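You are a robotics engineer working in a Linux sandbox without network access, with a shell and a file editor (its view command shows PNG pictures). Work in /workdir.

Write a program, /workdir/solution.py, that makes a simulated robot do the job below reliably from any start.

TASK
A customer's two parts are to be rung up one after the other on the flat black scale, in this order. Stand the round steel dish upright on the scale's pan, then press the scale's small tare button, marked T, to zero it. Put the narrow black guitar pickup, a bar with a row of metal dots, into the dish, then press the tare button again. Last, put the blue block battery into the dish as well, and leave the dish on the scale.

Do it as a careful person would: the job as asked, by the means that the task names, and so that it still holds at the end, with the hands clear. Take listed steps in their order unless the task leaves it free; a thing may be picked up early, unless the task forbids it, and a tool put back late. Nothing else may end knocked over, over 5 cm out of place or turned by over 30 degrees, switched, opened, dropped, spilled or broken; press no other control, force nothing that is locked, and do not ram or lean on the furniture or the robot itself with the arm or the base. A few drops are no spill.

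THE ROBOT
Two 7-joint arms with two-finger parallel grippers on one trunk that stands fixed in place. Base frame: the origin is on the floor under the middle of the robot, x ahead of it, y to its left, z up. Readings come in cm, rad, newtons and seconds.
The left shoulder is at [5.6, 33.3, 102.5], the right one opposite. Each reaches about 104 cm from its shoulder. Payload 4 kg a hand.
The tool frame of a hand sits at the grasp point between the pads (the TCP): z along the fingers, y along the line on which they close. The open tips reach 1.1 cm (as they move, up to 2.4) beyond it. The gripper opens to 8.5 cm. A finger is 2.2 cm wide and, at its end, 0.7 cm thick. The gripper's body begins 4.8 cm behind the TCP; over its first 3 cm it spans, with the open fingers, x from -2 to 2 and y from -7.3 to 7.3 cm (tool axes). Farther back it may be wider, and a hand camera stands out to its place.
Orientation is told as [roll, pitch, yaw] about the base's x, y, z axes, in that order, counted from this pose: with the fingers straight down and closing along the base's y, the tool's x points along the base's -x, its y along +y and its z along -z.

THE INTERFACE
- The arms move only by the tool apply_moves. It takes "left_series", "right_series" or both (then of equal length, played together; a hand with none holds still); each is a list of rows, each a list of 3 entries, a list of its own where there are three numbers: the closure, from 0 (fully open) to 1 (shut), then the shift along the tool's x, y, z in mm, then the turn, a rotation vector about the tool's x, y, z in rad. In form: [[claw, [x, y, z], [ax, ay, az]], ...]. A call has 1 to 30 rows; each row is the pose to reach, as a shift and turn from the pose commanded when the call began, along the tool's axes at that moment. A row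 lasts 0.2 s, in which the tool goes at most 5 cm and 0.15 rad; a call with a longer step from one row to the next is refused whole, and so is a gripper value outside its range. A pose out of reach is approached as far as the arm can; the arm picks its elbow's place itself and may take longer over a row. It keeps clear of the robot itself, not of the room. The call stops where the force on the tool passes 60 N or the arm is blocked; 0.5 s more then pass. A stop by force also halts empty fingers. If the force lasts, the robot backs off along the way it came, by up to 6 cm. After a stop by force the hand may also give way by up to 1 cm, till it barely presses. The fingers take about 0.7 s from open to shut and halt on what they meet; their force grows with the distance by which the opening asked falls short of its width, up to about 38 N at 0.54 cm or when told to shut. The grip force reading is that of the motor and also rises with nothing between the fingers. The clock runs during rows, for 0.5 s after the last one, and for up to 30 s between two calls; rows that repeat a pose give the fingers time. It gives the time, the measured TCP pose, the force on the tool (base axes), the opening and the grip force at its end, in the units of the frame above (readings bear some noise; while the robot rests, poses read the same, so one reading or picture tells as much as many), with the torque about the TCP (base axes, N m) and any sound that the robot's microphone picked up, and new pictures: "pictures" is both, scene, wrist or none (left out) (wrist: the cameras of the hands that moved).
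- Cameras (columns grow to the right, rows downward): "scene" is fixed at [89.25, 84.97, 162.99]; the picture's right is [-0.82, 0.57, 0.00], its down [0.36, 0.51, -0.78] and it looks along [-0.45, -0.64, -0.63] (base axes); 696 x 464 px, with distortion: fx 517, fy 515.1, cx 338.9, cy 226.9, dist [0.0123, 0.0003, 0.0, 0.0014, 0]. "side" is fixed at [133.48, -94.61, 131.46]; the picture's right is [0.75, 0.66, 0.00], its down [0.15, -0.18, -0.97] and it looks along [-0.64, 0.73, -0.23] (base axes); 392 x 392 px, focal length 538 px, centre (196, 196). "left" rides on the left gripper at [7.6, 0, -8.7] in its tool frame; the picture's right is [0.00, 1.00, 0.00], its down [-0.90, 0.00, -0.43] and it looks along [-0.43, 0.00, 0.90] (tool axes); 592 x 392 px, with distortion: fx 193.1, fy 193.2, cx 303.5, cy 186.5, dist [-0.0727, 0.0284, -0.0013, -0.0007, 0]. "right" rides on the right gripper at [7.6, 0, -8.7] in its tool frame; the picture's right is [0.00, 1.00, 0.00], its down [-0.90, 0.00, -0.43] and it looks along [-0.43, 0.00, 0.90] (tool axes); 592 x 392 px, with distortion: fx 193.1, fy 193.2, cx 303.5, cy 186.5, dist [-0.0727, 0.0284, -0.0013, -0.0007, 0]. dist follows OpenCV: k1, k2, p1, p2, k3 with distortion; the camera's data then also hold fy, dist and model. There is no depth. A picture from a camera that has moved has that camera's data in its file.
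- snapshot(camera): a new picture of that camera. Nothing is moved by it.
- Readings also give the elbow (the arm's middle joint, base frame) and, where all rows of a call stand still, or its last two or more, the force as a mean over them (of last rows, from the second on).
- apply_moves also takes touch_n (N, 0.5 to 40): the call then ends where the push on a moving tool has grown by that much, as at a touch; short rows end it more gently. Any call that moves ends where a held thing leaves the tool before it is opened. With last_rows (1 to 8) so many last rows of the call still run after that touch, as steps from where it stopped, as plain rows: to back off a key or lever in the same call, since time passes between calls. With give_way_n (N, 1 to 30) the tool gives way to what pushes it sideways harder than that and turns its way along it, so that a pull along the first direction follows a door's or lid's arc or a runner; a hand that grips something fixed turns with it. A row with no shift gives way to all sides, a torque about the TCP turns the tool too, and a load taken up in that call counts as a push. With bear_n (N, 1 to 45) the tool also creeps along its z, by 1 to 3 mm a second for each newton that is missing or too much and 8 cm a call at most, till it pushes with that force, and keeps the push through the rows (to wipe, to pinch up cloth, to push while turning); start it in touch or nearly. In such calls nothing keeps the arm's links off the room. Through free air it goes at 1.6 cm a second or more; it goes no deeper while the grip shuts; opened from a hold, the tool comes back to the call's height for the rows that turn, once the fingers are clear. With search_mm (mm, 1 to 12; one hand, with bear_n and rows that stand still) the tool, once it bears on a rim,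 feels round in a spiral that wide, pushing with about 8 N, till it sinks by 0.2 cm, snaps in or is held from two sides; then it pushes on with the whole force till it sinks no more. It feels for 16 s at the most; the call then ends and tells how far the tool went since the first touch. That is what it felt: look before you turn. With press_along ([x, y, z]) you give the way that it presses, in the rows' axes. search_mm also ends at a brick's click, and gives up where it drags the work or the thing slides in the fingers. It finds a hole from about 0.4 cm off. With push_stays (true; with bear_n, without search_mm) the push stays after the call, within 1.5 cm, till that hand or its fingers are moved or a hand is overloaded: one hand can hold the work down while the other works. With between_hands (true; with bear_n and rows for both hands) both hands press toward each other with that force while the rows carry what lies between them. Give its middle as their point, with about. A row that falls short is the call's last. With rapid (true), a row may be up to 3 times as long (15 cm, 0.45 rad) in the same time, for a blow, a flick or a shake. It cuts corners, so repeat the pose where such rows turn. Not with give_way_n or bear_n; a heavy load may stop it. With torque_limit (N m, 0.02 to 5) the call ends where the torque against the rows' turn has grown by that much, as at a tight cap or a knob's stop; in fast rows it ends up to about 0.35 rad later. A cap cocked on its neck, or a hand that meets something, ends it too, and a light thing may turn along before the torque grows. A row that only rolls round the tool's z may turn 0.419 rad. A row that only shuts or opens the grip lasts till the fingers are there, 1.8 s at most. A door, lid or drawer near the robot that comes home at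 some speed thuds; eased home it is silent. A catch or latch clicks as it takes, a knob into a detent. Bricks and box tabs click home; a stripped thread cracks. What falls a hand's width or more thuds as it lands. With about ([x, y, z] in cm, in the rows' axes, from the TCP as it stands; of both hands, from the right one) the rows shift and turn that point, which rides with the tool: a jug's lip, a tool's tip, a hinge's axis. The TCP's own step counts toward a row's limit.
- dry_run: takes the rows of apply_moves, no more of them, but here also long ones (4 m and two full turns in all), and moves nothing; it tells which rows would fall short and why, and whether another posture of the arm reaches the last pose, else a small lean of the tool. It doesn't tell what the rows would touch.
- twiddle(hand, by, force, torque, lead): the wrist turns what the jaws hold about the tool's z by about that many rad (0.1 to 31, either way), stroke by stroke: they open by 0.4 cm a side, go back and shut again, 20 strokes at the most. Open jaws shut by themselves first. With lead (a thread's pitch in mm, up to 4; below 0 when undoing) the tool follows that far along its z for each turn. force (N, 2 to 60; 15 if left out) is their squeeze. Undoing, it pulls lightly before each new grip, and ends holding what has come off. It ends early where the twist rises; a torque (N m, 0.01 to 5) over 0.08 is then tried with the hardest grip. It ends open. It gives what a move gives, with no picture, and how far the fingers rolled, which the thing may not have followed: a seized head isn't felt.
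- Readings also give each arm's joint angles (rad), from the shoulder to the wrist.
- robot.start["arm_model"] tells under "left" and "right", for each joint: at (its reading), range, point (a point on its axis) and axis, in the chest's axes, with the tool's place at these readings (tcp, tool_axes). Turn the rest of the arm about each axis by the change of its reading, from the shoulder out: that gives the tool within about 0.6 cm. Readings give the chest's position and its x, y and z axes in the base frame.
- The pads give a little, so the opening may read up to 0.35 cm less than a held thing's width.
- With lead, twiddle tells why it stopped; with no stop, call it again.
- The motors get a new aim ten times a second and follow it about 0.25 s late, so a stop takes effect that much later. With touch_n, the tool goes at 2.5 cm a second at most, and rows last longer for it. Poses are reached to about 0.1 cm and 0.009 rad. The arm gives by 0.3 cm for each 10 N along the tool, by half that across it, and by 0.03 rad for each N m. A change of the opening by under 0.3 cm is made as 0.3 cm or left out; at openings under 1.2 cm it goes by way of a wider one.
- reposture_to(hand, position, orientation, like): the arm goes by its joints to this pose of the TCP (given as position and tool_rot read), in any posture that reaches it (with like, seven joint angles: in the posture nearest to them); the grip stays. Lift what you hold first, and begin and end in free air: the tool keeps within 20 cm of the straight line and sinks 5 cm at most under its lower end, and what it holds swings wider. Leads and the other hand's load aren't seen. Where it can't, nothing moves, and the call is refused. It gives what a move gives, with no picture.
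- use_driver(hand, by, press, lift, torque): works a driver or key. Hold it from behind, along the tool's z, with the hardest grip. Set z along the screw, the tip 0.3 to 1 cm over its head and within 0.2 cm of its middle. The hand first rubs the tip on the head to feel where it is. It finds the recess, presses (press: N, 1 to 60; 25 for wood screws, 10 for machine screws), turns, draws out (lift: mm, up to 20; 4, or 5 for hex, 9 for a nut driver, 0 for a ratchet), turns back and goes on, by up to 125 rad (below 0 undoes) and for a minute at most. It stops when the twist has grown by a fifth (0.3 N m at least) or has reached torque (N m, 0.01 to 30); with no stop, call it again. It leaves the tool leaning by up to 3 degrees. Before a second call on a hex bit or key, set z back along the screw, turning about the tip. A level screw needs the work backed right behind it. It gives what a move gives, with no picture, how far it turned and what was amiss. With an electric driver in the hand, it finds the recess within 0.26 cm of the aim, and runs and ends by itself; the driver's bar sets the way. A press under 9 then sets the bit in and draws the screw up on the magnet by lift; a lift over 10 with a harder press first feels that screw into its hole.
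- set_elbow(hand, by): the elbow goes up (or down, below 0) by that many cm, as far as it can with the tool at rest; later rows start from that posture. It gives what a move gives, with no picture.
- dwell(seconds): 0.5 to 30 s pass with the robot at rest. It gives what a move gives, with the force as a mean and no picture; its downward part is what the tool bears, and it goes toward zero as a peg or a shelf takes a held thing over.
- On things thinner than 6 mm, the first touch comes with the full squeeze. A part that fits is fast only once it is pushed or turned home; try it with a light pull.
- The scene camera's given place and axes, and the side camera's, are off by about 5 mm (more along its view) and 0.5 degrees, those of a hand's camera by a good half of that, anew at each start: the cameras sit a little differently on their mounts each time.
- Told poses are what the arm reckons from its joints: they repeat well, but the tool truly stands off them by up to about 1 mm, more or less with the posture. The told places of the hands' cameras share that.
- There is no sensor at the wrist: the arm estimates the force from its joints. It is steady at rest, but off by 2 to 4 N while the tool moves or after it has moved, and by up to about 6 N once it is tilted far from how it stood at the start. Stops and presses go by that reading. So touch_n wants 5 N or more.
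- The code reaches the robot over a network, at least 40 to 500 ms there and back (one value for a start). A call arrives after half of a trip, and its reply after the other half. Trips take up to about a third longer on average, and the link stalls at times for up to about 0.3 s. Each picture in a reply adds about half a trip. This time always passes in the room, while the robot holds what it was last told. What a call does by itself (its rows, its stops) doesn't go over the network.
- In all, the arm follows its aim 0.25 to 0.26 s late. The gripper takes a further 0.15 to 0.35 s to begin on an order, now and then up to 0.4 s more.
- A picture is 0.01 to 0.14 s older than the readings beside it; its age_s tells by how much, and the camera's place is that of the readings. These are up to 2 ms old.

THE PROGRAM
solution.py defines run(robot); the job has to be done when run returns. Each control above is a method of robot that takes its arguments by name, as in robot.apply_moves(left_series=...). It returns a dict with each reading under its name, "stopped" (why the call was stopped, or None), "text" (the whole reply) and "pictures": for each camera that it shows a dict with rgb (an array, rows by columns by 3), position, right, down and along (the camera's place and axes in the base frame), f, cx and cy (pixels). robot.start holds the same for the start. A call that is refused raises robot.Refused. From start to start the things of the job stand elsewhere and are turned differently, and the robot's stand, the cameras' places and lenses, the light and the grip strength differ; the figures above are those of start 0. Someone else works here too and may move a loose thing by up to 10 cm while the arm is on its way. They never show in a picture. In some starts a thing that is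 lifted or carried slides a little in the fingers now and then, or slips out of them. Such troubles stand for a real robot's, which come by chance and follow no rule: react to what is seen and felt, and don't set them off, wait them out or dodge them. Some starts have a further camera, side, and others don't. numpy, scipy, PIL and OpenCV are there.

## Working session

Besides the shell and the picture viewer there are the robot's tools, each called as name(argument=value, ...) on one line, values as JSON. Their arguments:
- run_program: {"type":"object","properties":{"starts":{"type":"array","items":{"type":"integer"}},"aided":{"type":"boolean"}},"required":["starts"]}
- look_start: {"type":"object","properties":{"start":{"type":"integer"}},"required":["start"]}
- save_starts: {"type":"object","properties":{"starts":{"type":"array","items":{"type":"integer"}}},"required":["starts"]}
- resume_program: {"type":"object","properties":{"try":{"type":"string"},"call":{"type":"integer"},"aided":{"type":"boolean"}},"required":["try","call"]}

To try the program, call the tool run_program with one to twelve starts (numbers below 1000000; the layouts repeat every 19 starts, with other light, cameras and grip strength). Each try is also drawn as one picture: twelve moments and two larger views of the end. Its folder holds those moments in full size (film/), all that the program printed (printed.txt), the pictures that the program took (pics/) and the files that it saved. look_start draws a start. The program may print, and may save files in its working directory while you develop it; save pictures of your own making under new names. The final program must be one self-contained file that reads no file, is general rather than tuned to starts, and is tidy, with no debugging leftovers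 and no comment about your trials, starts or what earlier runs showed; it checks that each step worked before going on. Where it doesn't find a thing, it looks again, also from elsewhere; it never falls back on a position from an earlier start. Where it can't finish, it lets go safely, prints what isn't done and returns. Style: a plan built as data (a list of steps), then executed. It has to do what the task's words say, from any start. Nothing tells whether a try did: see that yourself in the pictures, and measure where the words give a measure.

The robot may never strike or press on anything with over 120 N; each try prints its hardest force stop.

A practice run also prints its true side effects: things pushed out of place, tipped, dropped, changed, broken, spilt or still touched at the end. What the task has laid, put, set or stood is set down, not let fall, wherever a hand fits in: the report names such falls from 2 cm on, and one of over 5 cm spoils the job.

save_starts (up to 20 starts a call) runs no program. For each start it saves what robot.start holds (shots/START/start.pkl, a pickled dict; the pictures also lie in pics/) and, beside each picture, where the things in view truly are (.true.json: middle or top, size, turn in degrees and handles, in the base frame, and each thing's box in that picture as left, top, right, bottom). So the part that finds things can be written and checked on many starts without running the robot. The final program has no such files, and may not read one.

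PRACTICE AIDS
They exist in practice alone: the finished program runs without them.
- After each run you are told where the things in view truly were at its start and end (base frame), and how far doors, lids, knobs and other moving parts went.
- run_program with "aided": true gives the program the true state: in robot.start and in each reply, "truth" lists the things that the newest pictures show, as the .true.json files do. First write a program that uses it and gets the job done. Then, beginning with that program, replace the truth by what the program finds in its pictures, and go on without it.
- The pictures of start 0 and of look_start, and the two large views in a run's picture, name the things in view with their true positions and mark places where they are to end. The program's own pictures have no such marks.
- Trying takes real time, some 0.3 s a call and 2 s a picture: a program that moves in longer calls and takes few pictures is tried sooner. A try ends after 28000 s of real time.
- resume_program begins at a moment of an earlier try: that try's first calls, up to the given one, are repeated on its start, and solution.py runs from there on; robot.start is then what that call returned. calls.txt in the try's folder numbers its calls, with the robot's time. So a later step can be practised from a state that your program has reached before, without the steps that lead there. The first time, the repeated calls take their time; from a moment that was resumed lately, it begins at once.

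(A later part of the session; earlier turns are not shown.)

View /workdir/view/m0.png

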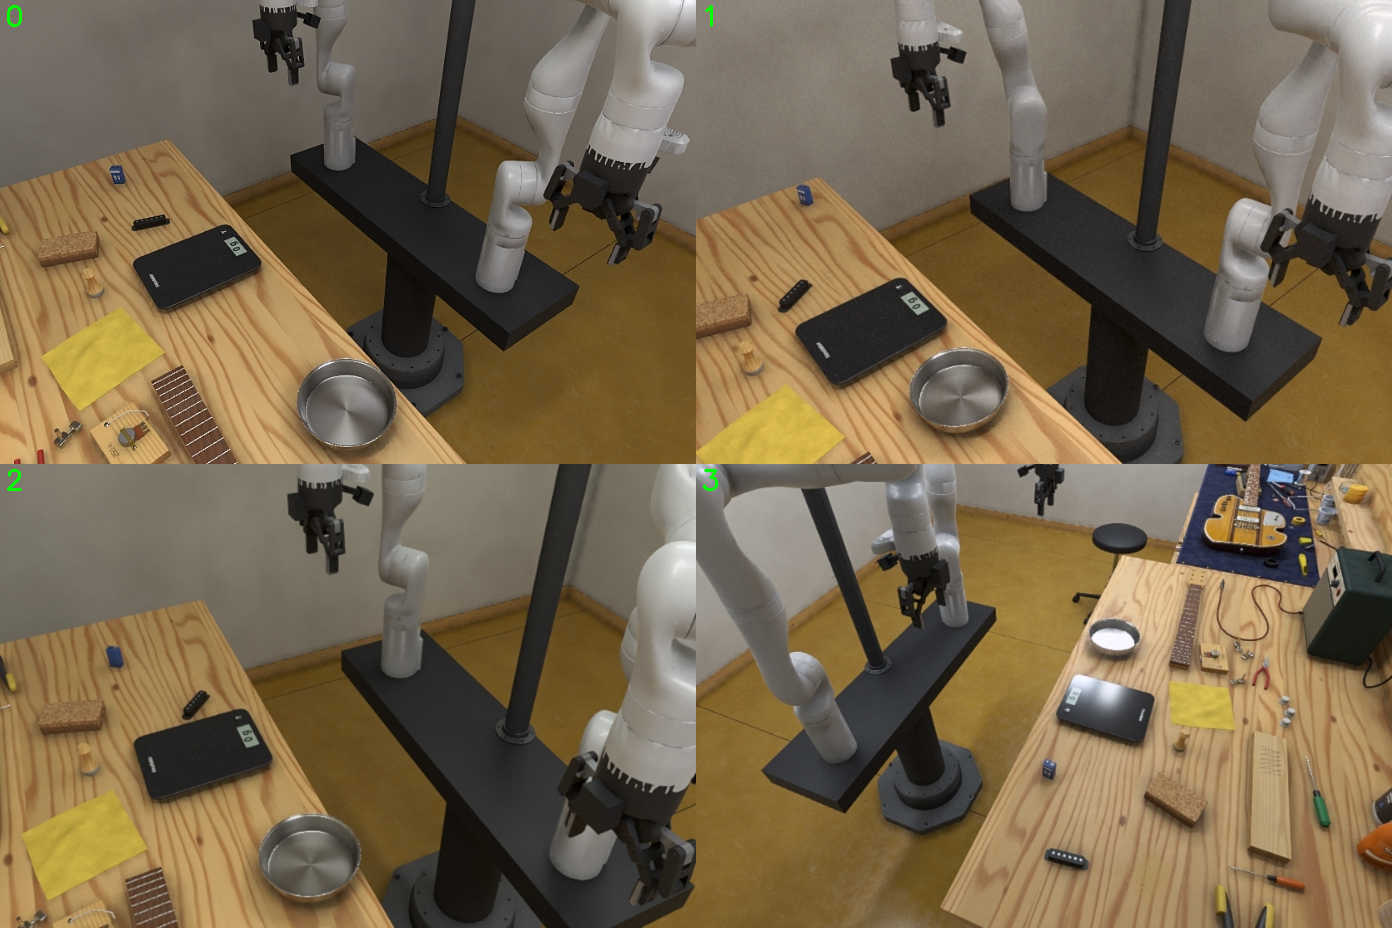

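View /workdir/view/m1.png

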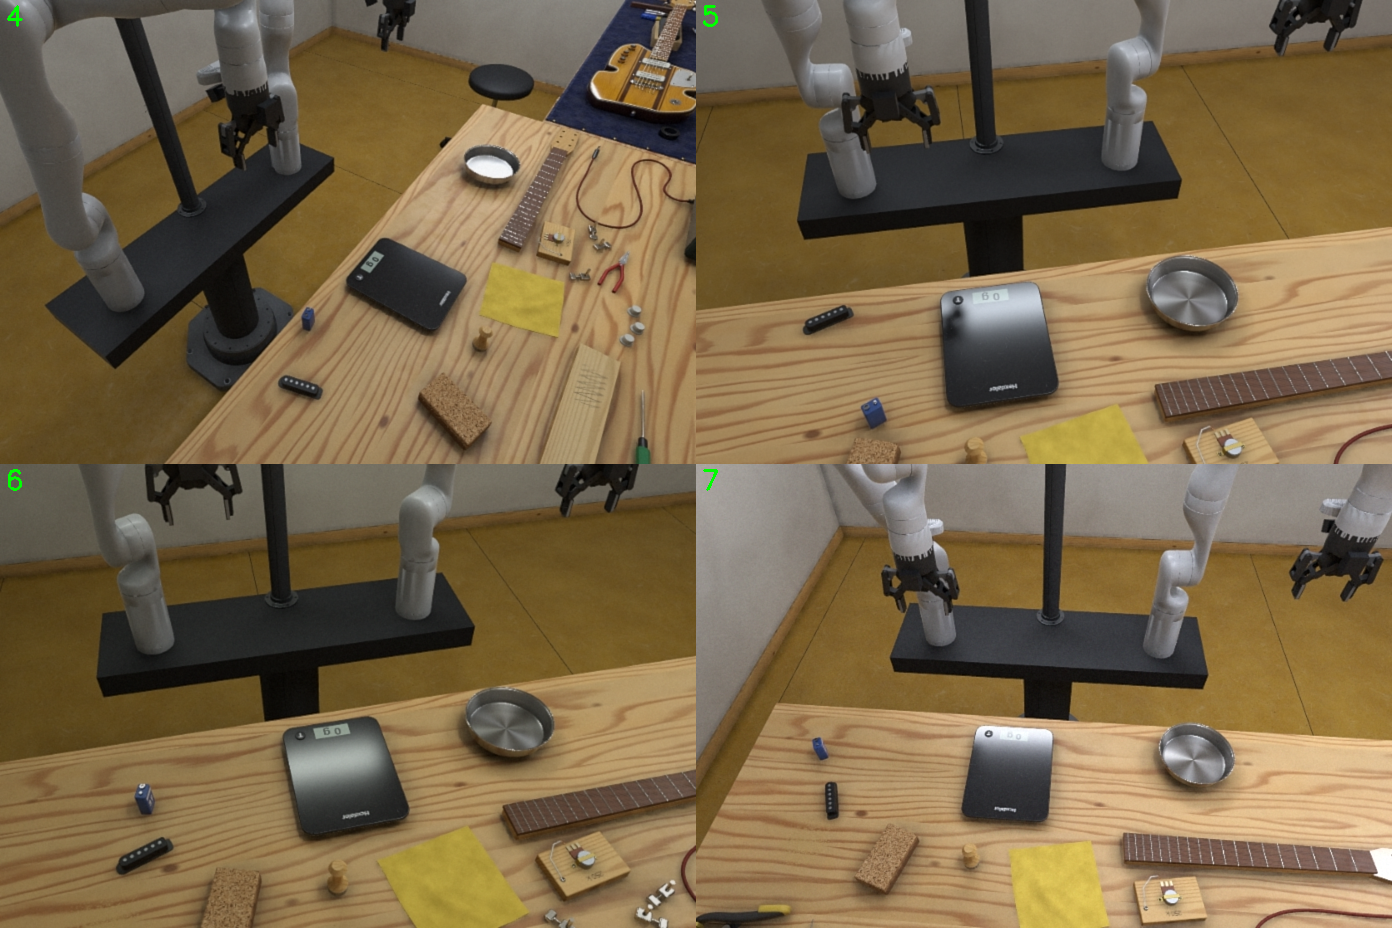

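View /workdir/view/m2.png

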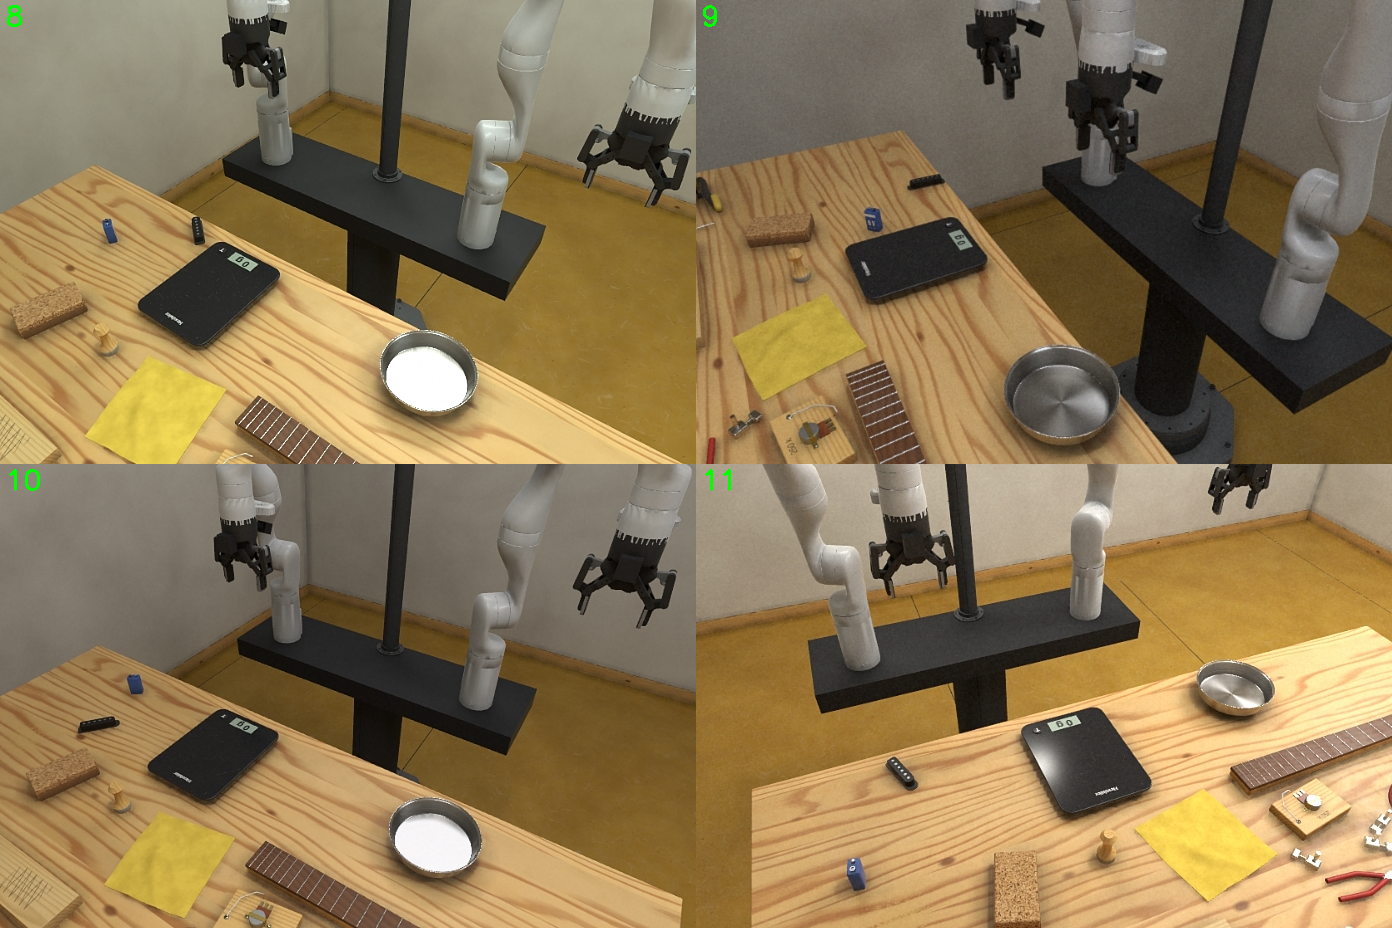

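View /workdir/view/m3.png

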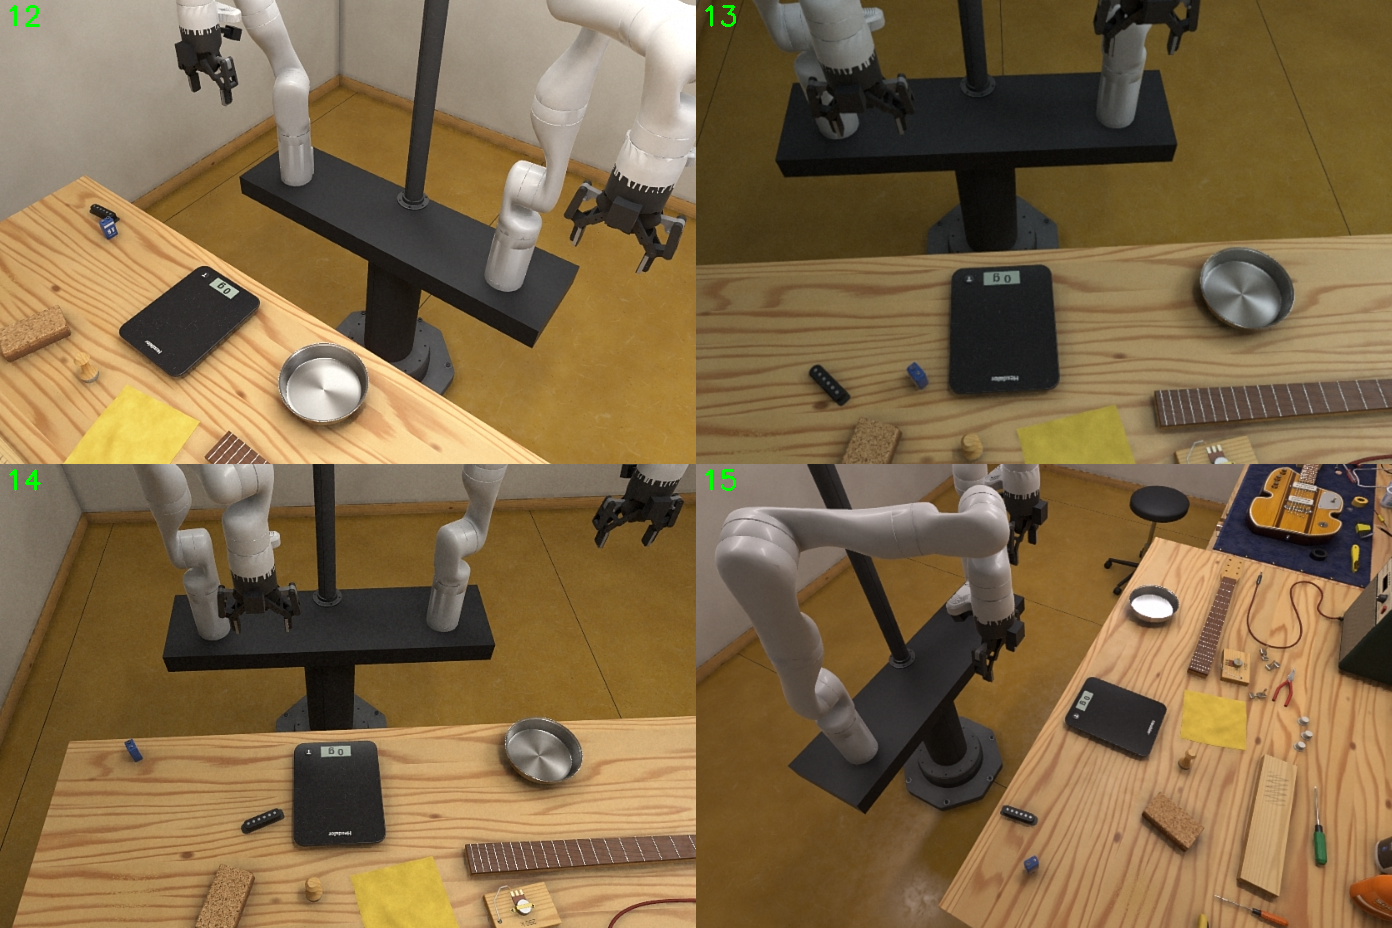

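View /workdir/view/m4.png

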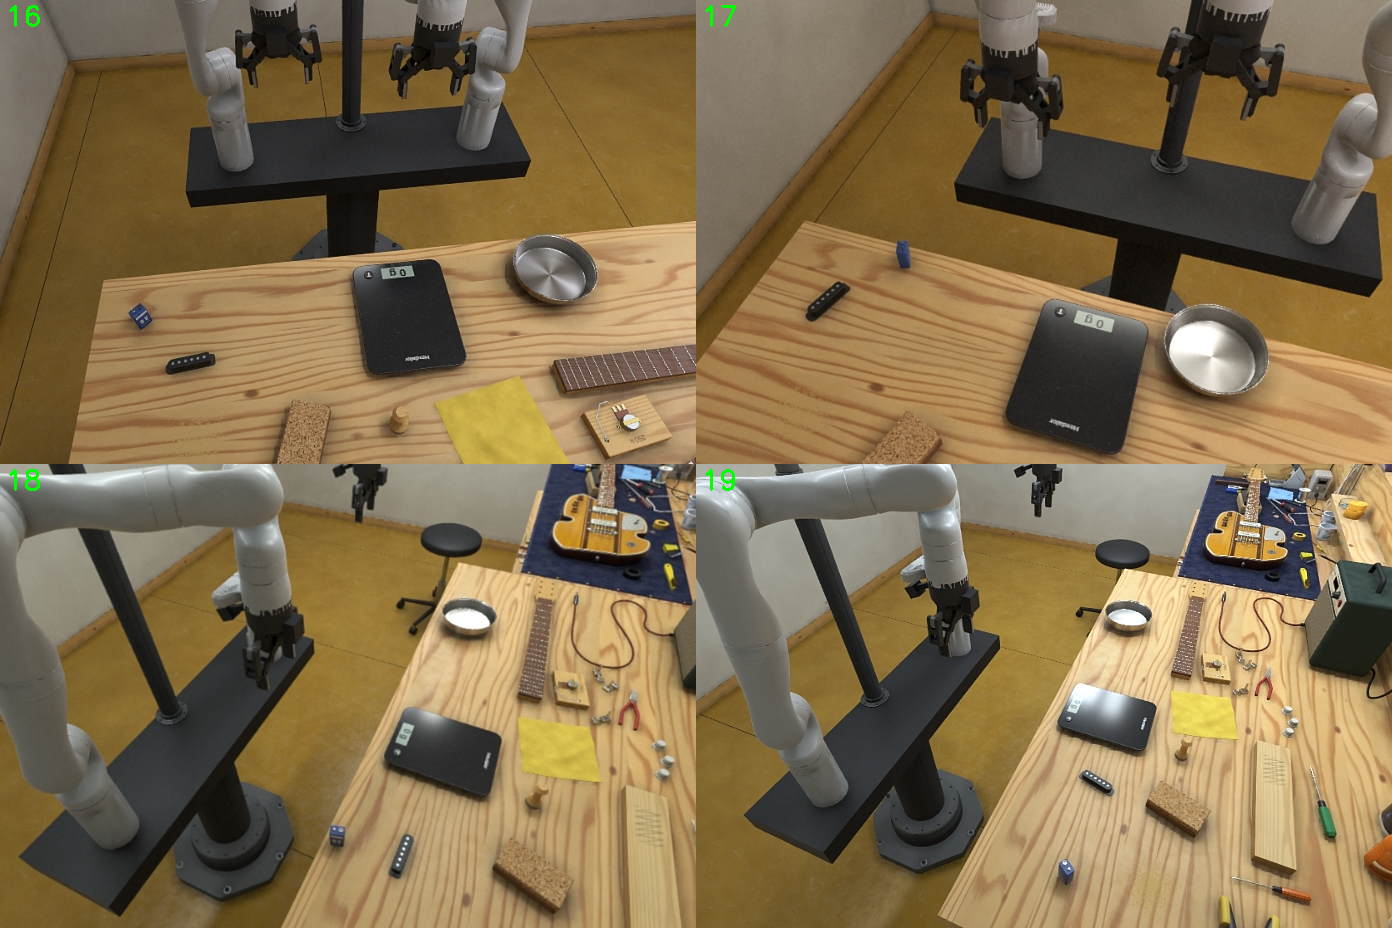

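```bash
cd /workdir; cat > dev_zoom.py <<'E'
import pickle, json, numpy as np, cv2
rows=[]
for name in ['steel parts dish','spare guitar pickup','block battery','kitchen scale tare button']:
    r=[]
    for i,c in [(0,'side'),(1,'side'),(5,'scene'),(17,'scene'),(9,'scene')]:
        s=pickle.load(open(f'shots/{i}/start.pkl','rb'))
        im=s['pictures'][c]['rgb'][:,:,::-1]
        t=[t for t in json.load(open(f'shots/{i}/pics/000_{c}.true.json'))['things'] if t['name']==name]
        if not t or 'box' not in t[0]: r.append(np.zeros((260,260,3),np.uint8)); continue
        l,tp,rr,b=t[0]['box']; cx,cy=(l+rr)/2,(tp+b)/2; h=max(rr-l,b-tp)*0.6+6
        M=np.array([[130/h,0,130-cx*130/h],[0,130/h,130-cy*130/h]])
        r.append(cv2.warpAffine(im,M,(260,260),flags=cv2.INTER_CUBIC))
    rows.append(np.hstack(r))
cv2.imwrite('view/z.png',np.vstack(rows))
E
python3 dev_zoom.py
```

```text
(no output)
```

View /workdir/view/z.png

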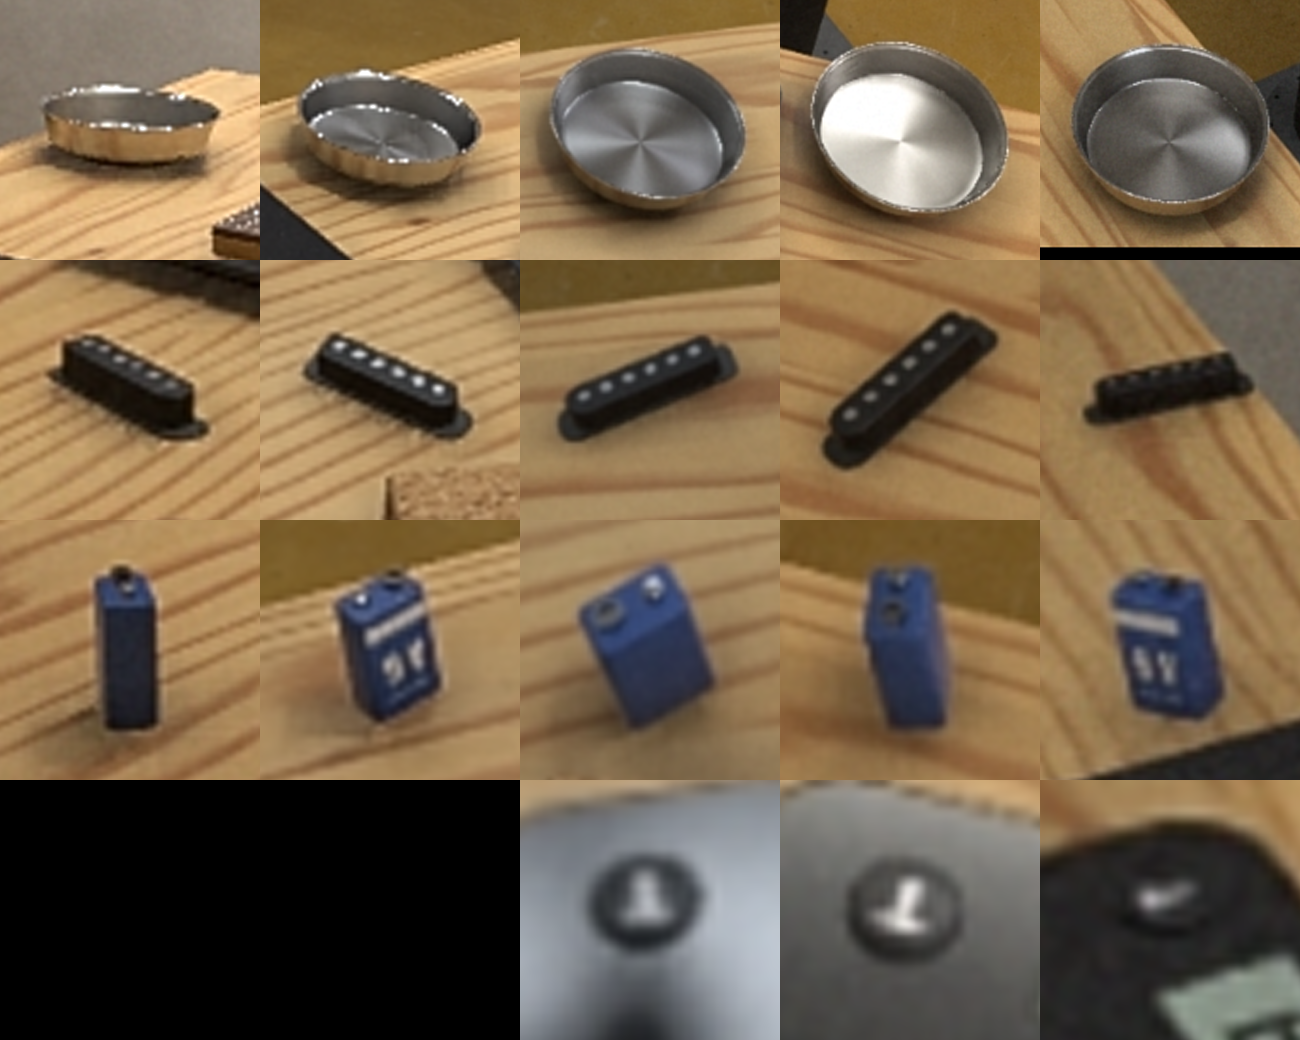

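```bash
cd /workdir; cat > solution.py <<'E'
import pickle
import numpy as np
from scipy.spatial.transform import Rotation as Rot

FLIP = np.diag([-1.0, 1.0, -1.0])
LOG = []

def tool_axes(heading, tilt, lean):
    return (Rot.from_euler('z', heading).as_matrix() @ np.diag([1., -1., -1.])
            @ Rot.from_euler('XY', [lean, tilt]).as_matrix())

class Arm:
    def __init__(self, job, side):
        self.job, self.side = job, side
        self.shoulder = np.array([6.0, 33.0 if side == 'left' else -33.0, 102.5])
        self.claw = 0.0
    def read(self, k):
        return self.job.last[f'{self.side}_{k}']
    def R(self):
        return Rot.from_euler('xyz', self.read('tool_rot')).as_matrix() @ FLIP
    def az(self, p):
        return np.arctan2(p[1] - self.shoulder[1], p[0] - self.shoulder[0])
    def pose(self):
        p = np.array(self.read('position'))
        h, lean, tilt = Rot.from_matrix(self.R() @ np.diag([1., -1., -1.])).as_euler('ZXY')
        tilt = -tilt
        m = self.job.robot.start['arm_model'][self.side]
        sgn = np.sign(np.dot(m['axis'][6], m['tool_axes'][2]))
        guess = self.az(p) - sgn * self.read('joint angles')[6]
        h += 2 * np.pi * np.round((guess - h) / (2 * np.pi))
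        return np.r_[p, h, tilt, lean]
    def rows(self, poses, claw):
        p0, R0 = np.array(self.read('position')), self.R()
        return [[claw, (R0.T @ (q[:3] - p0) * 10).tolist(),
                 Rot.from_matrix(R0.T @ tool_axes(*q[3:])).as_rotvec().tolist()] for q in poses]
    def move(self, *goals, step=3.5, width=None, hold=0, **kw):
        if width is not None:
            self.claw = float(np.clip(1 - width / 8.5, 0, 1))
        a = self.pose(); poses = []
        for g in goals:
            g = np.array(g, float)
            n = int(np.ceil(max(np.linalg.norm(g[:3] - a[:3]) / step, np.abs(g[3:] - a[3:]).sum() / 0.13, 1)))
            poses += [a + (g - a) * (k + 1) / n for k in range(n)]
            a = g
        poses += [a] * hold
        for k in range(0, len(poses), 22):
            r = self.job.call('apply_moves', **{f'{self.side}_series': self.rows(poses[k:k + 22], self.claw)}, **kw)
            if r['stopped']:
                break
        print(self.side, 'goal', np.round(a, 2), 'got', np.round(self.pose(), 2), 'F', self.read('contact_force'), 'w', self.read('grip_width'), self.read('grip_force'), 'j', self.read('joint angles'), 'STOP', r['stopped'])
        return r
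    def grip(self, width):
        self.claw = float(np.clip(1 - width / 8.5, 0, 1))
        r = self.job.call('apply_moves', **{f'{self.side}_series': [[self.claw, [0, 0, 0], [0, 0, 0]]]})
        print(self.side, 'grip', width, self.read('grip_width'), self.read('grip_force'), self.read('contact_force'), r['stopped'])

class Job:
    def __init__(self, robot):
        self.robot, self.last = robot, robot.start
        self.truth = {}
        self.note(robot.start)
    def note(self, r):
        for t in r.get('truth') or []:
            self.truth[t['name']] = t
    def call(self, name, **kw):
        r = getattr(self.robot, name)(**kw)
        if 'left_position' in r or 'right_position' in r:
            self.last = {**self.last, **r}
        self.note(r)
        return r
    def snap(self, cam, tag):
        r = self.call('snapshot', camera=cam)
        LOG.append((tag, cam, r['pictures'][cam], r.get('truth'), {k: v for k, v in self.last.items() if k not in ('pictures', 'arm_model', 'truth')}))
        return r

def run(robot):
    try:
        main(robot)
    finally:
        pickle.dump(LOG, open('log.pkl', 'wb'))

def main(robot):
    J = Job(robot)
    print(robot.start['truth'])
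    L, R = Arm(J, 'left'), Arm(J, 'right')
    T = 0.445
    for A, y in ((L, 36), (R, -30)):
        print(A.pose())
        q = A.pose()
        A.move([q[0] + 4, y, 118, q[3] / 2, 0, 0], [52, y, 116, 0, T, 0])
        r = J.snap(A.side, 'survey')
    print(r.keys(), r['text'])
    d = np.array(J.truth['steel parts dish']['centre'])
    pan = np.array(J.truth['kitchen scale pan']['top'])
    b = np.array(J.truth['kitchen scale tare button']['handles'][0])
    L.move([pan[0] - 10, pan[1] + 3, 108, L.az(pan), T, 0]); J.snap('left', 'scale')
    L.move([d[0] - 8, d[1], 104, L.az(d), T, 0]); J.snap('left', 'dish')
    flare = 0.2
    def rim(c, z):
        a = L.az(c)
        return [c[0] - 6.9 * np.cos(a), c[1] - 6.9 * np.sin(a), z, a + np.pi / 2, 0, flare]
    q = rim(d, 100)
    print('z axis', tool_axes(*q[3:])[:, 2])
    r = robot.dry_run(left_series=L.rows([np.array(q), np.array(rim(pan, 96)), np.array(rim(pan + [20, 0, 0], 96))], 0))
    print(r)
    L.move(q, width=3.5); J.snap('left', 'predish')
    L.move(rim(d, 93.6), step=1.5); J.snap('left', 'atdish')
    L.grip(0); J.snap('left', 'gripdish')
    L.move(rim(d, 97.3), step=1.5); J.snap('left', 'liftdish'); J.snap('side', 'liftdish')
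    print(J.truth['steel parts dish'])
    L.move(rim(pan, 97.3), step=3); J.snap('left', 'overpan')
    print(J.truth['steel parts dish'])
    r = L.move(rim(pan, 94.5), step=0.3, touch_n=5); print(r['text']); J.snap('left', 'down')
    print(J.truth['steel parts dish'])
    L.grip(2.5)
    q = L.pose(); q[:3] -= 7 * tool_axes(*q[3:])[:, 2]
    L.move(q, step=2); L.move([50, 36, 116, 0, T, 0], width=8.5)
    R.move([pan[0] - 14, pan[1] - 3, 108, R.az(pan), T, 0]); J.snap('right', 'scale')
    print(J.truth['steel parts dish'])
    R.move([b[0] - 5, b[1] + 2, 101, 0, T, 0]); J.snap('right', 'button')
    R.move([b[0], b[1], 98, 0, 0, 0], width=0, hold=3); J.snap('right', 'prebutton')
    r = R.move([b[0], b[1], 93.5, 0, 0, 0], step=0.25, touch_n=6); print(r['text']); J.snap('right', 'press')
    print(J.truth['kitchen scale tare button'])
    R.move([b[0], b[1], 98, 0, 0, 0])
    R.move([b[0] - 5, b[1] + 2, 101, 0, T, 0], width=8.5, hold=3); J.snap('right', 'after')
    for n in ('spare guitar pickup', 'block battery'):
        c = J.truth[n]['centre']
        R.move([c[0] - 5, c[1], 104, R.az(c), T, 0]); J.snap('right', n)
        R.move([c[0] - 4, c[1], 99, R.az(c), T, 0]); J.snap('right', n)
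E
```

```text
(no output)
```

run_program(starts=[0], aided=true)

```text
start 0: the program ran to its end; ended at 72 s after 46 calls; force stops 0; side effects: scale was pushed out of place; picture: runs/002_start0/film.png
truly, at the start (base frame, cm): steel parts dish middle [62.6, 49.3, 92.2], turned -168.0 degrees; kitchen scale pan top [69.8, 5.0, 91.9], turned -90.0 degrees; kitchen scale tare button middle [59.4, -0.5, 92.0], slid to -0.0 (shut 0.0, open 0.2); spare guitar pickup middle [71.0, -14.8, 90.9], turned -15.0 degrees; block battery middle [71.3, -36.4, 92.5], turned 145.0 degrees
truly, at the end (base frame, cm): steel parts dish middle [68.4, 8.3, 92.2], turned 171.0 degrees; kitchen scale pan top [69.3, -7.2, 91.9], turned -99.0 degrees; kitchen scale tare button middle [58.2, -11.1, 92.0], slid to -0.0 (shut 0.0, open 0.2); spare guitar pickup middle [70.6, -16.9, 90.9], turned -9.0 degrees; block battery middle [71.3, -36.4, 92.5], turned 145.0 degrees; kitchen scale middle [67.5, -6.9, 91.0], turned -99.0 degrees; sanding block middle [88.0, -15.0, 91.6], turned -18.0 degrees; spring clamp middle [104.2, -37.2, 91.3], turned -90.0 degrees; felt wax dauber middle [87.0, 0.0, 93.1], turned -90.0 degrees; small orange screwdriver middle [105.5, -24.3, 90.8], turned 7.0 degrees; loose guitar neck middle [82.4, 56.5, 91.2], turned -89.0 degrees
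truly, parts that move: kitchen scale tare button slides from 0 (shut) to 2 (open) mm: -0 at the start, -0 to -0 on the way, -0 at the end; white jig wire turns from -8 (shut) to 22 (open) degrees: 12 at the start, 12 to 12 on the way, 12 at the end
 the force on the tool changed by as much as was asked; the commanded pose now lies on the row's line, as far along as the tool got
clock: 58.9
left_position: [49.97, 35.98, 115.99]
left_tool_rot: [-0.002, 0.449, 3.14]
left_contact_force: [-0.1, 0.6, -0.1]
left_torque: [-0.06, 0.29, -0.09]
left_grip_width: 8.51
left_grip_force: 0.1
left_joint angles: [-0.143, -0.016, -0.042, 1.609, -0.049, 1.103, 0.115]
left_elbow: [5.22, 33.41, 144.49]
right_position: [59.39, -0.51, 94.29]
right_tool_rot: [0.003, -0.002, 3.14]
right_contact_force: [0.9, -1.8, 0.9]
right_torque: [0.23, 0.21, 0.19]
right_grip_width: 0.0
right_grip_force: 23.1
right_joint angles: [0.578, 0.848, 0.084, 0.885, -0.061, 1.415, -0.515]
right_elbow: [32.8, -16.19, 130.31]
right joints allow a turn about the tool's z of: [2.793, -3.84]
chest position: [-0.01, 0.01, 102.49]
chest axes: [[1.0, 0.0, 0.0], [0.0, 1.0, 0.0], [0.0, 0.0, 1.0]]
stopped in row 18 (right hand): the force on the tool changed by as much as was asked; the commanded pose now lies on the row's line, as far along as the tool got
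{'name': 'kitchen scale tare button', 'centre': [58.2, -11.1, 92.0], 'handles': [[58.2, -11.1, 92.1]], 'moves': 'slides', 'axis': [0.0, 0.0, -1.0], 'now': -0.0, 'shut_open': [0.0, 0.2]}
right goal [59.4 -0.5 98.   0.   0.   0. ] got [59.42 -0.47 97.96 -0.    0.    0.  ] F [0.4, -1.4, -0.9] w 0.0 23.2 j [0.574, 0.827, 0.082, 0.81, -0.061, 1.503, -0.517] STOP None
right goal [ 54.4    1.5  101.     0.     0.44   0.  ] got [ 54.4    1.4  101.05   0.     0.44   0.  ] F [0.9, 0.1, 0.7] w 8.51 0.0 j [0.913, 0.487, 0.227, 1.435, 0.229, 0.909, -0.84] STOP None
right goal [ 65.6  -16.9  104.     0.24   0.44   0.  ] got [ 65.61 -16.84 104.04   0.25   0.45  -0.  ] F [0.5, -0.4, 0.3] w 8.51 0.0 j [0.295, 0.442, 0.042, 1.405, -0.014, 0.843, -0.007] STOP None
right goal [ 66.6  -16.9   99.     0.24   0.44   0.  ] got [ 66.6  -16.88  99.05   0.25   0.45  -0.  ] F [1.2, 0.0, 1.3] w 8.51 0.1 j [0.284, 0.504, 0.037, 1.47, -0.017, 0.719, 0.002] STOP None
right goal [ 6.63e+01 -3.64e+01  1.04e+02 -5.00e-02  4.40e-01  0.00e+00] got [ 6.6180e+01 -3.6410e+01  1.0392e+02 -5.0000e-02  4.5000e-01  1.0000e-02] F [0.1, -0.1, 0.4] w 8.51 0.1 j [0.012, 0.412, 0.113, 1.457, -0.087, 0.831, 0.072] STOP None
right goal [ 6.73e+01 -3.64e+01  9.90e+01 -5.00e-02  4.40e-01  0.00e+00] got [ 6.740e+01 -3.642e+01  9.904e+01 -5.000e-02  4.400e-01 -0.000e+00] F [1.1, 0.2, 2.0] w 8.51 0.0 j [0.016, 0.482, 0.112, 1.51, -0.086, 0.714, 0.072] STOP None
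```

```bash
cd /workdir; ls -R runs/002_start0 | head -60; cut -c1-330 runs/002_start0/printed.txt | grep -v -E '^(left_|right_|chest|clock)' | head -70
```

```text
runs/002_start0:
calls.txt
film
film.png
log.pkl
pics
printed.txt
solution.py

runs/002_start0/film:
00_0s.png
01_5s.png
02_13s.png
03_18s.png
04_27s.png
05_33s.png
06_46s.png
07_51s.png
08_59s.png
09_66s.png
10_71s.png
11_72s.png

runs/002_start0/pics:
000_left.json
000_left.png
000_right.json
000_right.png
000_scene.json
000_scene.png
000_side.json
000_side.png
004_left.json
004_left.png
008_right.json
008_right.png
011_left.json
011_left.png
013_left.json
013_left.png
017_left.json
017_left.png
019_left.json
019_left.png
021_left.json
021_left.png
024_left.json
024_left.png
025_side.json
025_side.png
027_left.json
027_left.png
030_left.json
030_left.png
036_right.json
036_right.png
039_right.json
039_right.png
041_right.json
041_right.png
[{'name': 'steel parts dish', 'centre': [62.6, 49.3, 92.2], 'size': [15.0, 14.6, 4.2], 'yaw': -168.0, 'tilt': 0, 'foot_top_z': [90.1, 94.3]}, {'name': 'kitchen scale pan', 'top': [69.8, 5.0, 91.9], 'size': [14.6, 14.0], 'yaw': -90.0}, {'name': 'kitchen scale tare button', 'centre': [59.4, -0.5, 92.0], 'handles': [[59.4, -0.5, 92
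[ 28.38        59.23       116.13         3.14159265  -0.
   0.        ]
left goal [ 52.    36.   116.     0.     0.44   0.  ] got [ 52.05  36.01 116.05  -0.     0.45  -0.  ] F [0.0, 1.3, 0.2] w 8.51 0.1 j [-0.426, 0.044, -0.344, 1.55, -0.03, 1.103, 0.094] STOP None
[ 3.55500000e+01 -1.24900000e+01  1.18320000e+02  3.13958865e+00
 -2.00000400e-03  1.99999600e-03]
right goal [ 52.   -30.   116.     0.     0.44   0.  ] got [ 5.195e+01 -2.985e+01  1.160e+02  1.000e-02  4.400e-01  0.000e+00] F [0.9, -1.6, 0.6] w 8.51 0.0 j [0.337, 0.028, 0.258, 1.56, 0.026, 1.115, -0.08] STOP None
dict_keys(['stopped', 'text', 'taken', 'truth', 'pictures']) taken
left goal [ 59.8    8.   108.    -0.41   0.44   0.  ] got [ 59.83   7.98 107.77  -0.41   0.44   0.  ] F [-1.6, 1.0, 0.9] w 8.51 0.0 j [0.089, 0.426, -0.548, 1.374, 0.339, 0.974, -0.262] STOP None
left goal [ 54.6   49.3  104.     0.28   0.44   0.  ] got [ 54.56  49.37 103.99   0.28   0.44  -0.  ] F [0.1, 0.8, -0.8] w 8.51 0.0 j [-0.6, 0.229, -0.312, 1.733, 0.08, 0.749, -0.016] STOP None
z axis [-0.19091034 -0.05497948 -0.98006658]
{'stopped': None, 'text': 'left hand would fall short: row 3 (row 3: joint 6 at its end (1 is at the shoulder); short by 19.2 cm and 0.087 rad; no clear posture reaches the last pose from here)', 'left hand would fall short': 'row 3 (row 3: joint 6 at its end (1 is at the shoulder); short by 19.2 cm and 0.087 rad; no clear postu
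left goal [ 55.97  47.39 100.     1.85   0.     0.2 ] got [ 56.    47.38 100.05   1.85   0.     0.2 ] F [-0.9, 0.7, -0.1] w 3.56 0.0 j [-0.267, 0.695, 0.028, 1.018, -0.014, 1.627, -1.559] STOP None
left goal [55.97 47.39 93.6   1.85  0.    0.2 ] got [56.13 47.45 94.1   1.85 -0.    0.19] F [1.3, 2.1, 6.2] w 3.61 0.9 j [-0.267, 0.731, 0.033, 1.141, -0.023, 1.463, -1.55] STOP None
left grip 0 1.73 37.4 [2.4, 2.2, 9.2] None
left goal [55.97 47.39 97.3   1.85  0.    0.2 ] got [56.04 47.36 97.16  1.85 -0.    0.2 ] F [3.0, 1.1, 6.3] w 1.03 37.6 j [-0.264, 0.712, 0.04, 1.079, -0.024, 1.553, -1.553] STOP None
{'name': 'steel parts dish', 'centre': [61.9, 48.9, 93.2], 'size': [15.0, 14.6, 4.2], 'yaw': -170.0, 'tilt': 15, 'foot_top_z': [89.1, 97.3]}
left goal [63.48  7.77 97.3   1.16  0.    0.2 ] got [6.346e+01 8.230e+00 9.780e+01 1.180e+00 1.000e-02 2.000e-01] F [-1.1, 9.9, 9.4] w 1.31 38.4 j [0.401, 1.15, -0.065, 0.152, 0.063, 2.039, -1.595] STOP None
{'name': 'steel parts dish', 'centre': [69.3, 8.0, 93.5], 'size': [15.0, 14.6, 4.2], 'yaw': 172.0, 'tilt': 20, 'foot_top_z': [88.2, 98.8]}
left goal [63.48  7.77 94.5   1.16  0.    0.2 ] got [6.392e+01 8.300e+00 9.853e+01 1.200e+00 1.000e-02 1.600e-01] F [1.0, 5.5, 8.6] w 0.99 37.7 j [0.398, 1.105, -0.063, 0.222, 0.065, 1.979, -1.613] STOP stopped in row 3 (left hand): the force on the tool changed by as much as was asked; the commanded pose now lies on the row's l
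left joints allow a turn about the tool's z of: [4.712, -1.396]
stopped in row 3 (left hand): the force on the tool changed by as much as was asked; the commanded pose now lies on the row's line, as far along as the tool got
{'name': 'steel parts dish', 'centre': [69.6, 7.9, 93.7], 'size': [15.0, 14.6, 4.2], 'yaw': 171.0, 'tilt': 24, 'foot_top_z': [87.8, 99.6]}
left grip 2.5 2.53 0.5 [-1.5, -0.5, 0.3] None
left goal [6.4980e+01 7.7900e+00 1.0543e+02 1.2000e+00 1.0000e-02 1.7000e-01] got [6.392e+01 8.310e+00 9.851e+01 1.200e+00 1.000e-02 1.700e-01] F [-2.0, -0.6, 0.6] w 2.53 1.0 j [0.398, 1.114, -0.061, 0.204, 0.063, 1.993, -1.609] STOP None
left goal [ 50.    36.   116.     0.     0.44   0.  ] got [ 49.96  36.   115.98  -0.     0.45   0.  ] F [-1.4, -0.5, 0.0] w 8.51 0.0 j [-0.145, -0.017, -0.04, 1.611, -0.052, 1.101, 0.119] STOP None
right goal [ 55.8    2.   108.     0.54   0.44   0.  ] got [ 55.8    2.01 108.01   0.54   0.44  -0.  ] F [0.6, -1.0, 0.9] w 8.51 0.0 j [0.625, 0.408, -0.009, 1.323, 0.052, 0.972, -0.112] STOP None
{'name': 'steel parts dish', 'centre': [68.4, 8.3, 92.2], 'size': [15.0, 14.6, 4.2], 'yaw': 171.0, 'tilt': 0, 'foot_top_z': [90.1, 94.3]}
right goal [ 54.4    1.5  101.     0.     0.44   0.  ] got [ 5.436e+01  1.530e+00  1.010e+02 -0.000e+00  4.500e-01  1.000e-02] F [0.4, -1.3, 0.7] w 8.51 0.0 j [0.922, 0.483, 0.232, 1.447, 0.239, 0.892, -0.859] STOP None
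right goal [59.4 -0.5 98.   0.   0.   0. ] got [59.44 -0.55 97.95 -0.   -0.   -0.  ] F [0.9, -1.3, -0.7] w 0.0 23.7 j [0.576, 0.836, 0.086, 0.791, -0.061, 1.52, -0.515] STOP None
right goal [59.4 -0.5 93.5  0.   0.   0. ] got [59.39 -0.51 94.29 -0.   -0.   -0.  ] F [0.9, -1.8, 0.9] w 0.0 23.1 j [0.578, 0.848, 0.084, 0.885, -0.061, 1.415, -0.515] STOP stopped in row 18 (right hand): the force on the tool changed by as much as was asked; the commanded pose now lies on the row's line, as far along as the to
right joints allow a turn about the tool's z of: [2.793, -3.84]
stopped in row 18 (right hand): the force on the tool changed by as much as was asked; the commanded pose now lies on the row's line, as far along as the tool got
{'name': 'kitchen scale tare button', 'centre': [58.2, -11.1, 92.0], 'handles': [[58.2, -11.1, 92.1]], 'moves': 'slides', 'axis': [0.0, 0.0, -1.0], 'now': -0.0, 'shut_open': [0.0, 0.2]}
right goal [59.4 -0.5 98.   0.   0.   0. ] got [59.42 -0.47 97.96 -0.    0.    0.  ] F [0.4, -1.4, -0.9] w 0.0 23.2 j [0.574, 0.827, 0.082, 0.81, -0.061, 1.503, -0.517] STOP None
right goal [ 54.4    1.5  101.     0.     0.44   0.  ] got [ 54.4    1.4  101.05   0.     0.44   0.  ] F [0.9, 0.1, 0.7] w 8.51 0.0 j [0.913, 0.487, 0.227, 1.435, 0.229, 0.909, -0.84] STOP None
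right goal [ 65.6  -16.9  104.     0.24   0.44   0.  ] got [ 65.61 -16.84 104.04   0.25   0.45  -0.  ] F [0.5, -0.4, 0.3] w 8.51 0.0 j [0.295, 0.442, 0.042, 1.405, -0.014, 0.843, -0.007] STOP None
right goal [ 66.6  -16.9   99.     0.24   0.44   0.  ] got [ 66.6  -16.88  99.05   0.25   0.45  -0.  ] F [1.2, 0.0, 1.3] w 8.51 0.1 j [0.284, 0.504, 0.037, 1.47, -0.017, 0.719, 0.002] STOP None
right goal [ 6.63e+01 -3.64e+01  1.04e+02 -5.00e-02  4.40e-01  0.00e+00] got [ 6.6180e+01 -3.6410e+01  1.0392e+02 -5.0000e-02  4.5000e-01  1.0000e-02] F [0.1, -0.1, 0.4] w 8.51 0.1 j [0.012, 0.412, 0.113, 1.457, -0.087, 0.831, 0.072] STOP None
right goal [ 6.73e+01 -3.64e+01  9.90e+01 -5.00e-02  4.40e-01  0.00e+00] got [ 6.740e+01 -3.642e+01  9.904e+01 -5.000e-02  4.400e-01 -0.000e+00] F [1.1, 0.2, 2.0] w 8.51 0.0 j [0.016, 0.482, 0.112, 1.51, -0.086, 0.714, 0.072] STOP None
```

View /workdir/runs/002_start0/film.png

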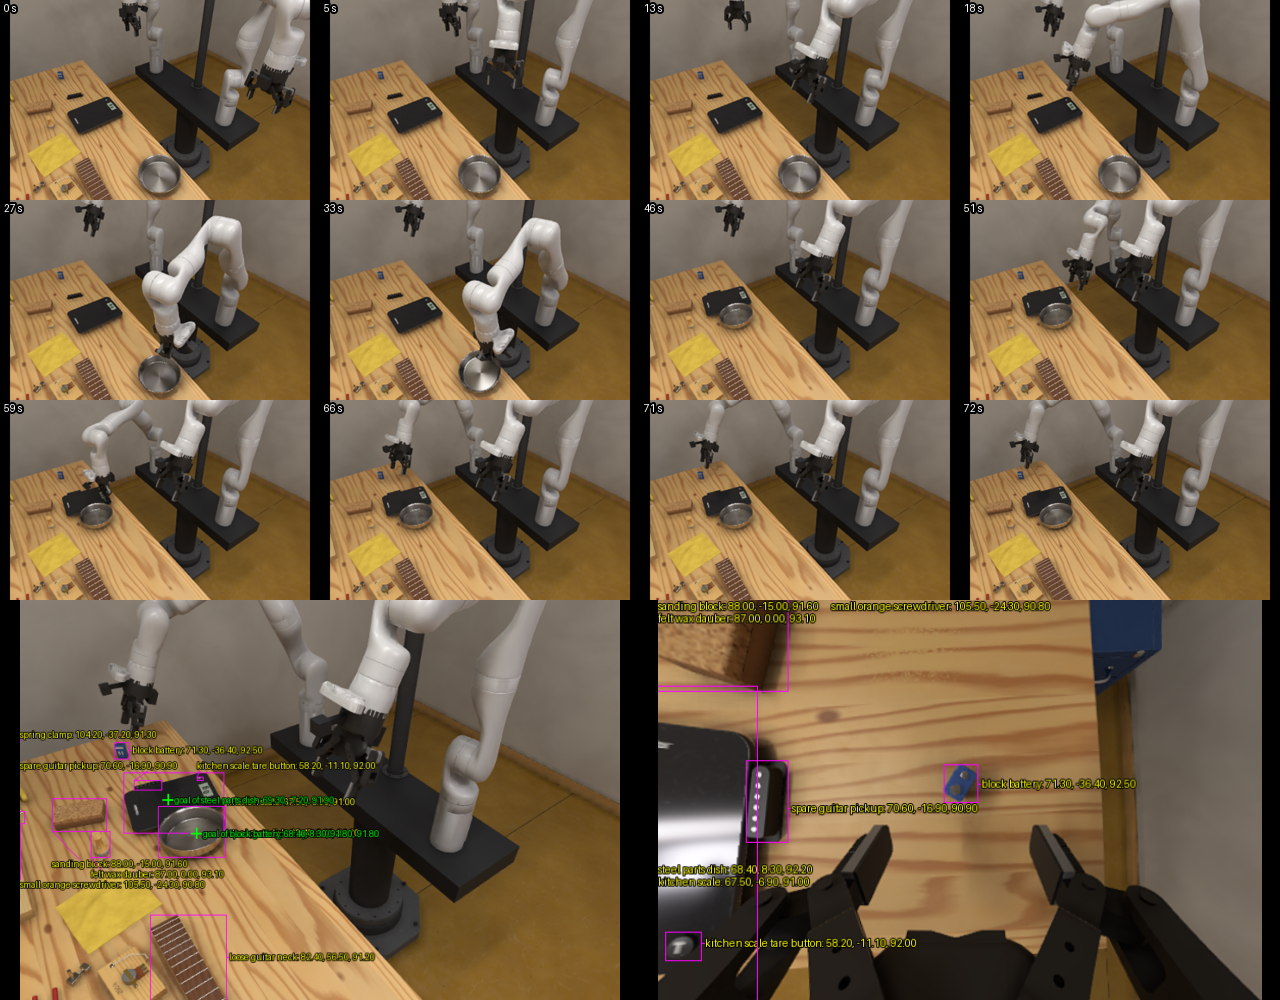

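```bash
cd /workdir; cat > dev_log.py <<'E'
import pickle, sys, numpy as np, cv2
L=pickle.load(open(sys.argv[1]+'/log.pkl','rb'))
idx=[int(a) for a in sys.argv[2].split(',')] if len(sys.argv)>2 else range(len(L))
ims=[]
for i in idx:
    tag,cam,p=L[i][:3]
    im=np.zeros((392,592,3),np.uint8); a=p['rgb'][:392,:592,::-1]; im[:a.shape[0],:a.shape[1]]=a
    cv2.putText(im,f'{i} {tag} {cam}',(5,20),0,0.6,(0,255,0),2); ims.append(im)
while len(ims)%3: ims.append(np.zeros_like(ims[0]))
cv2.imwrite('view/log.png',np.vstack([np.hstack(ims[k:k+3]) for k in range(0,len(ims),3)]))
print([(i,l[0]) for i,l in enumerate(L)])
E
python3 dev_log.py runs/002_start0 0,1,2,3,4,5,13,14,17
```

```text
[(0, 'survey'), (1, 'survey'), (2, 'scale'), (3, 'dish'), (4, 'predish'), (5, 'atdish'), (6, 'gripdish'), (7, 'liftdish'), (8, 'liftdish'), (9, 'overpan'), (10, 'down'), (11, 'scale'), (12, 'button'), (13, 'prebutton'), (14, 'press'), (15, 'after'), (16, 'spare guitar pickup'), (17, 'spare guitar pickup'), (18, 'block battery'), (19, 'block battery')]
```

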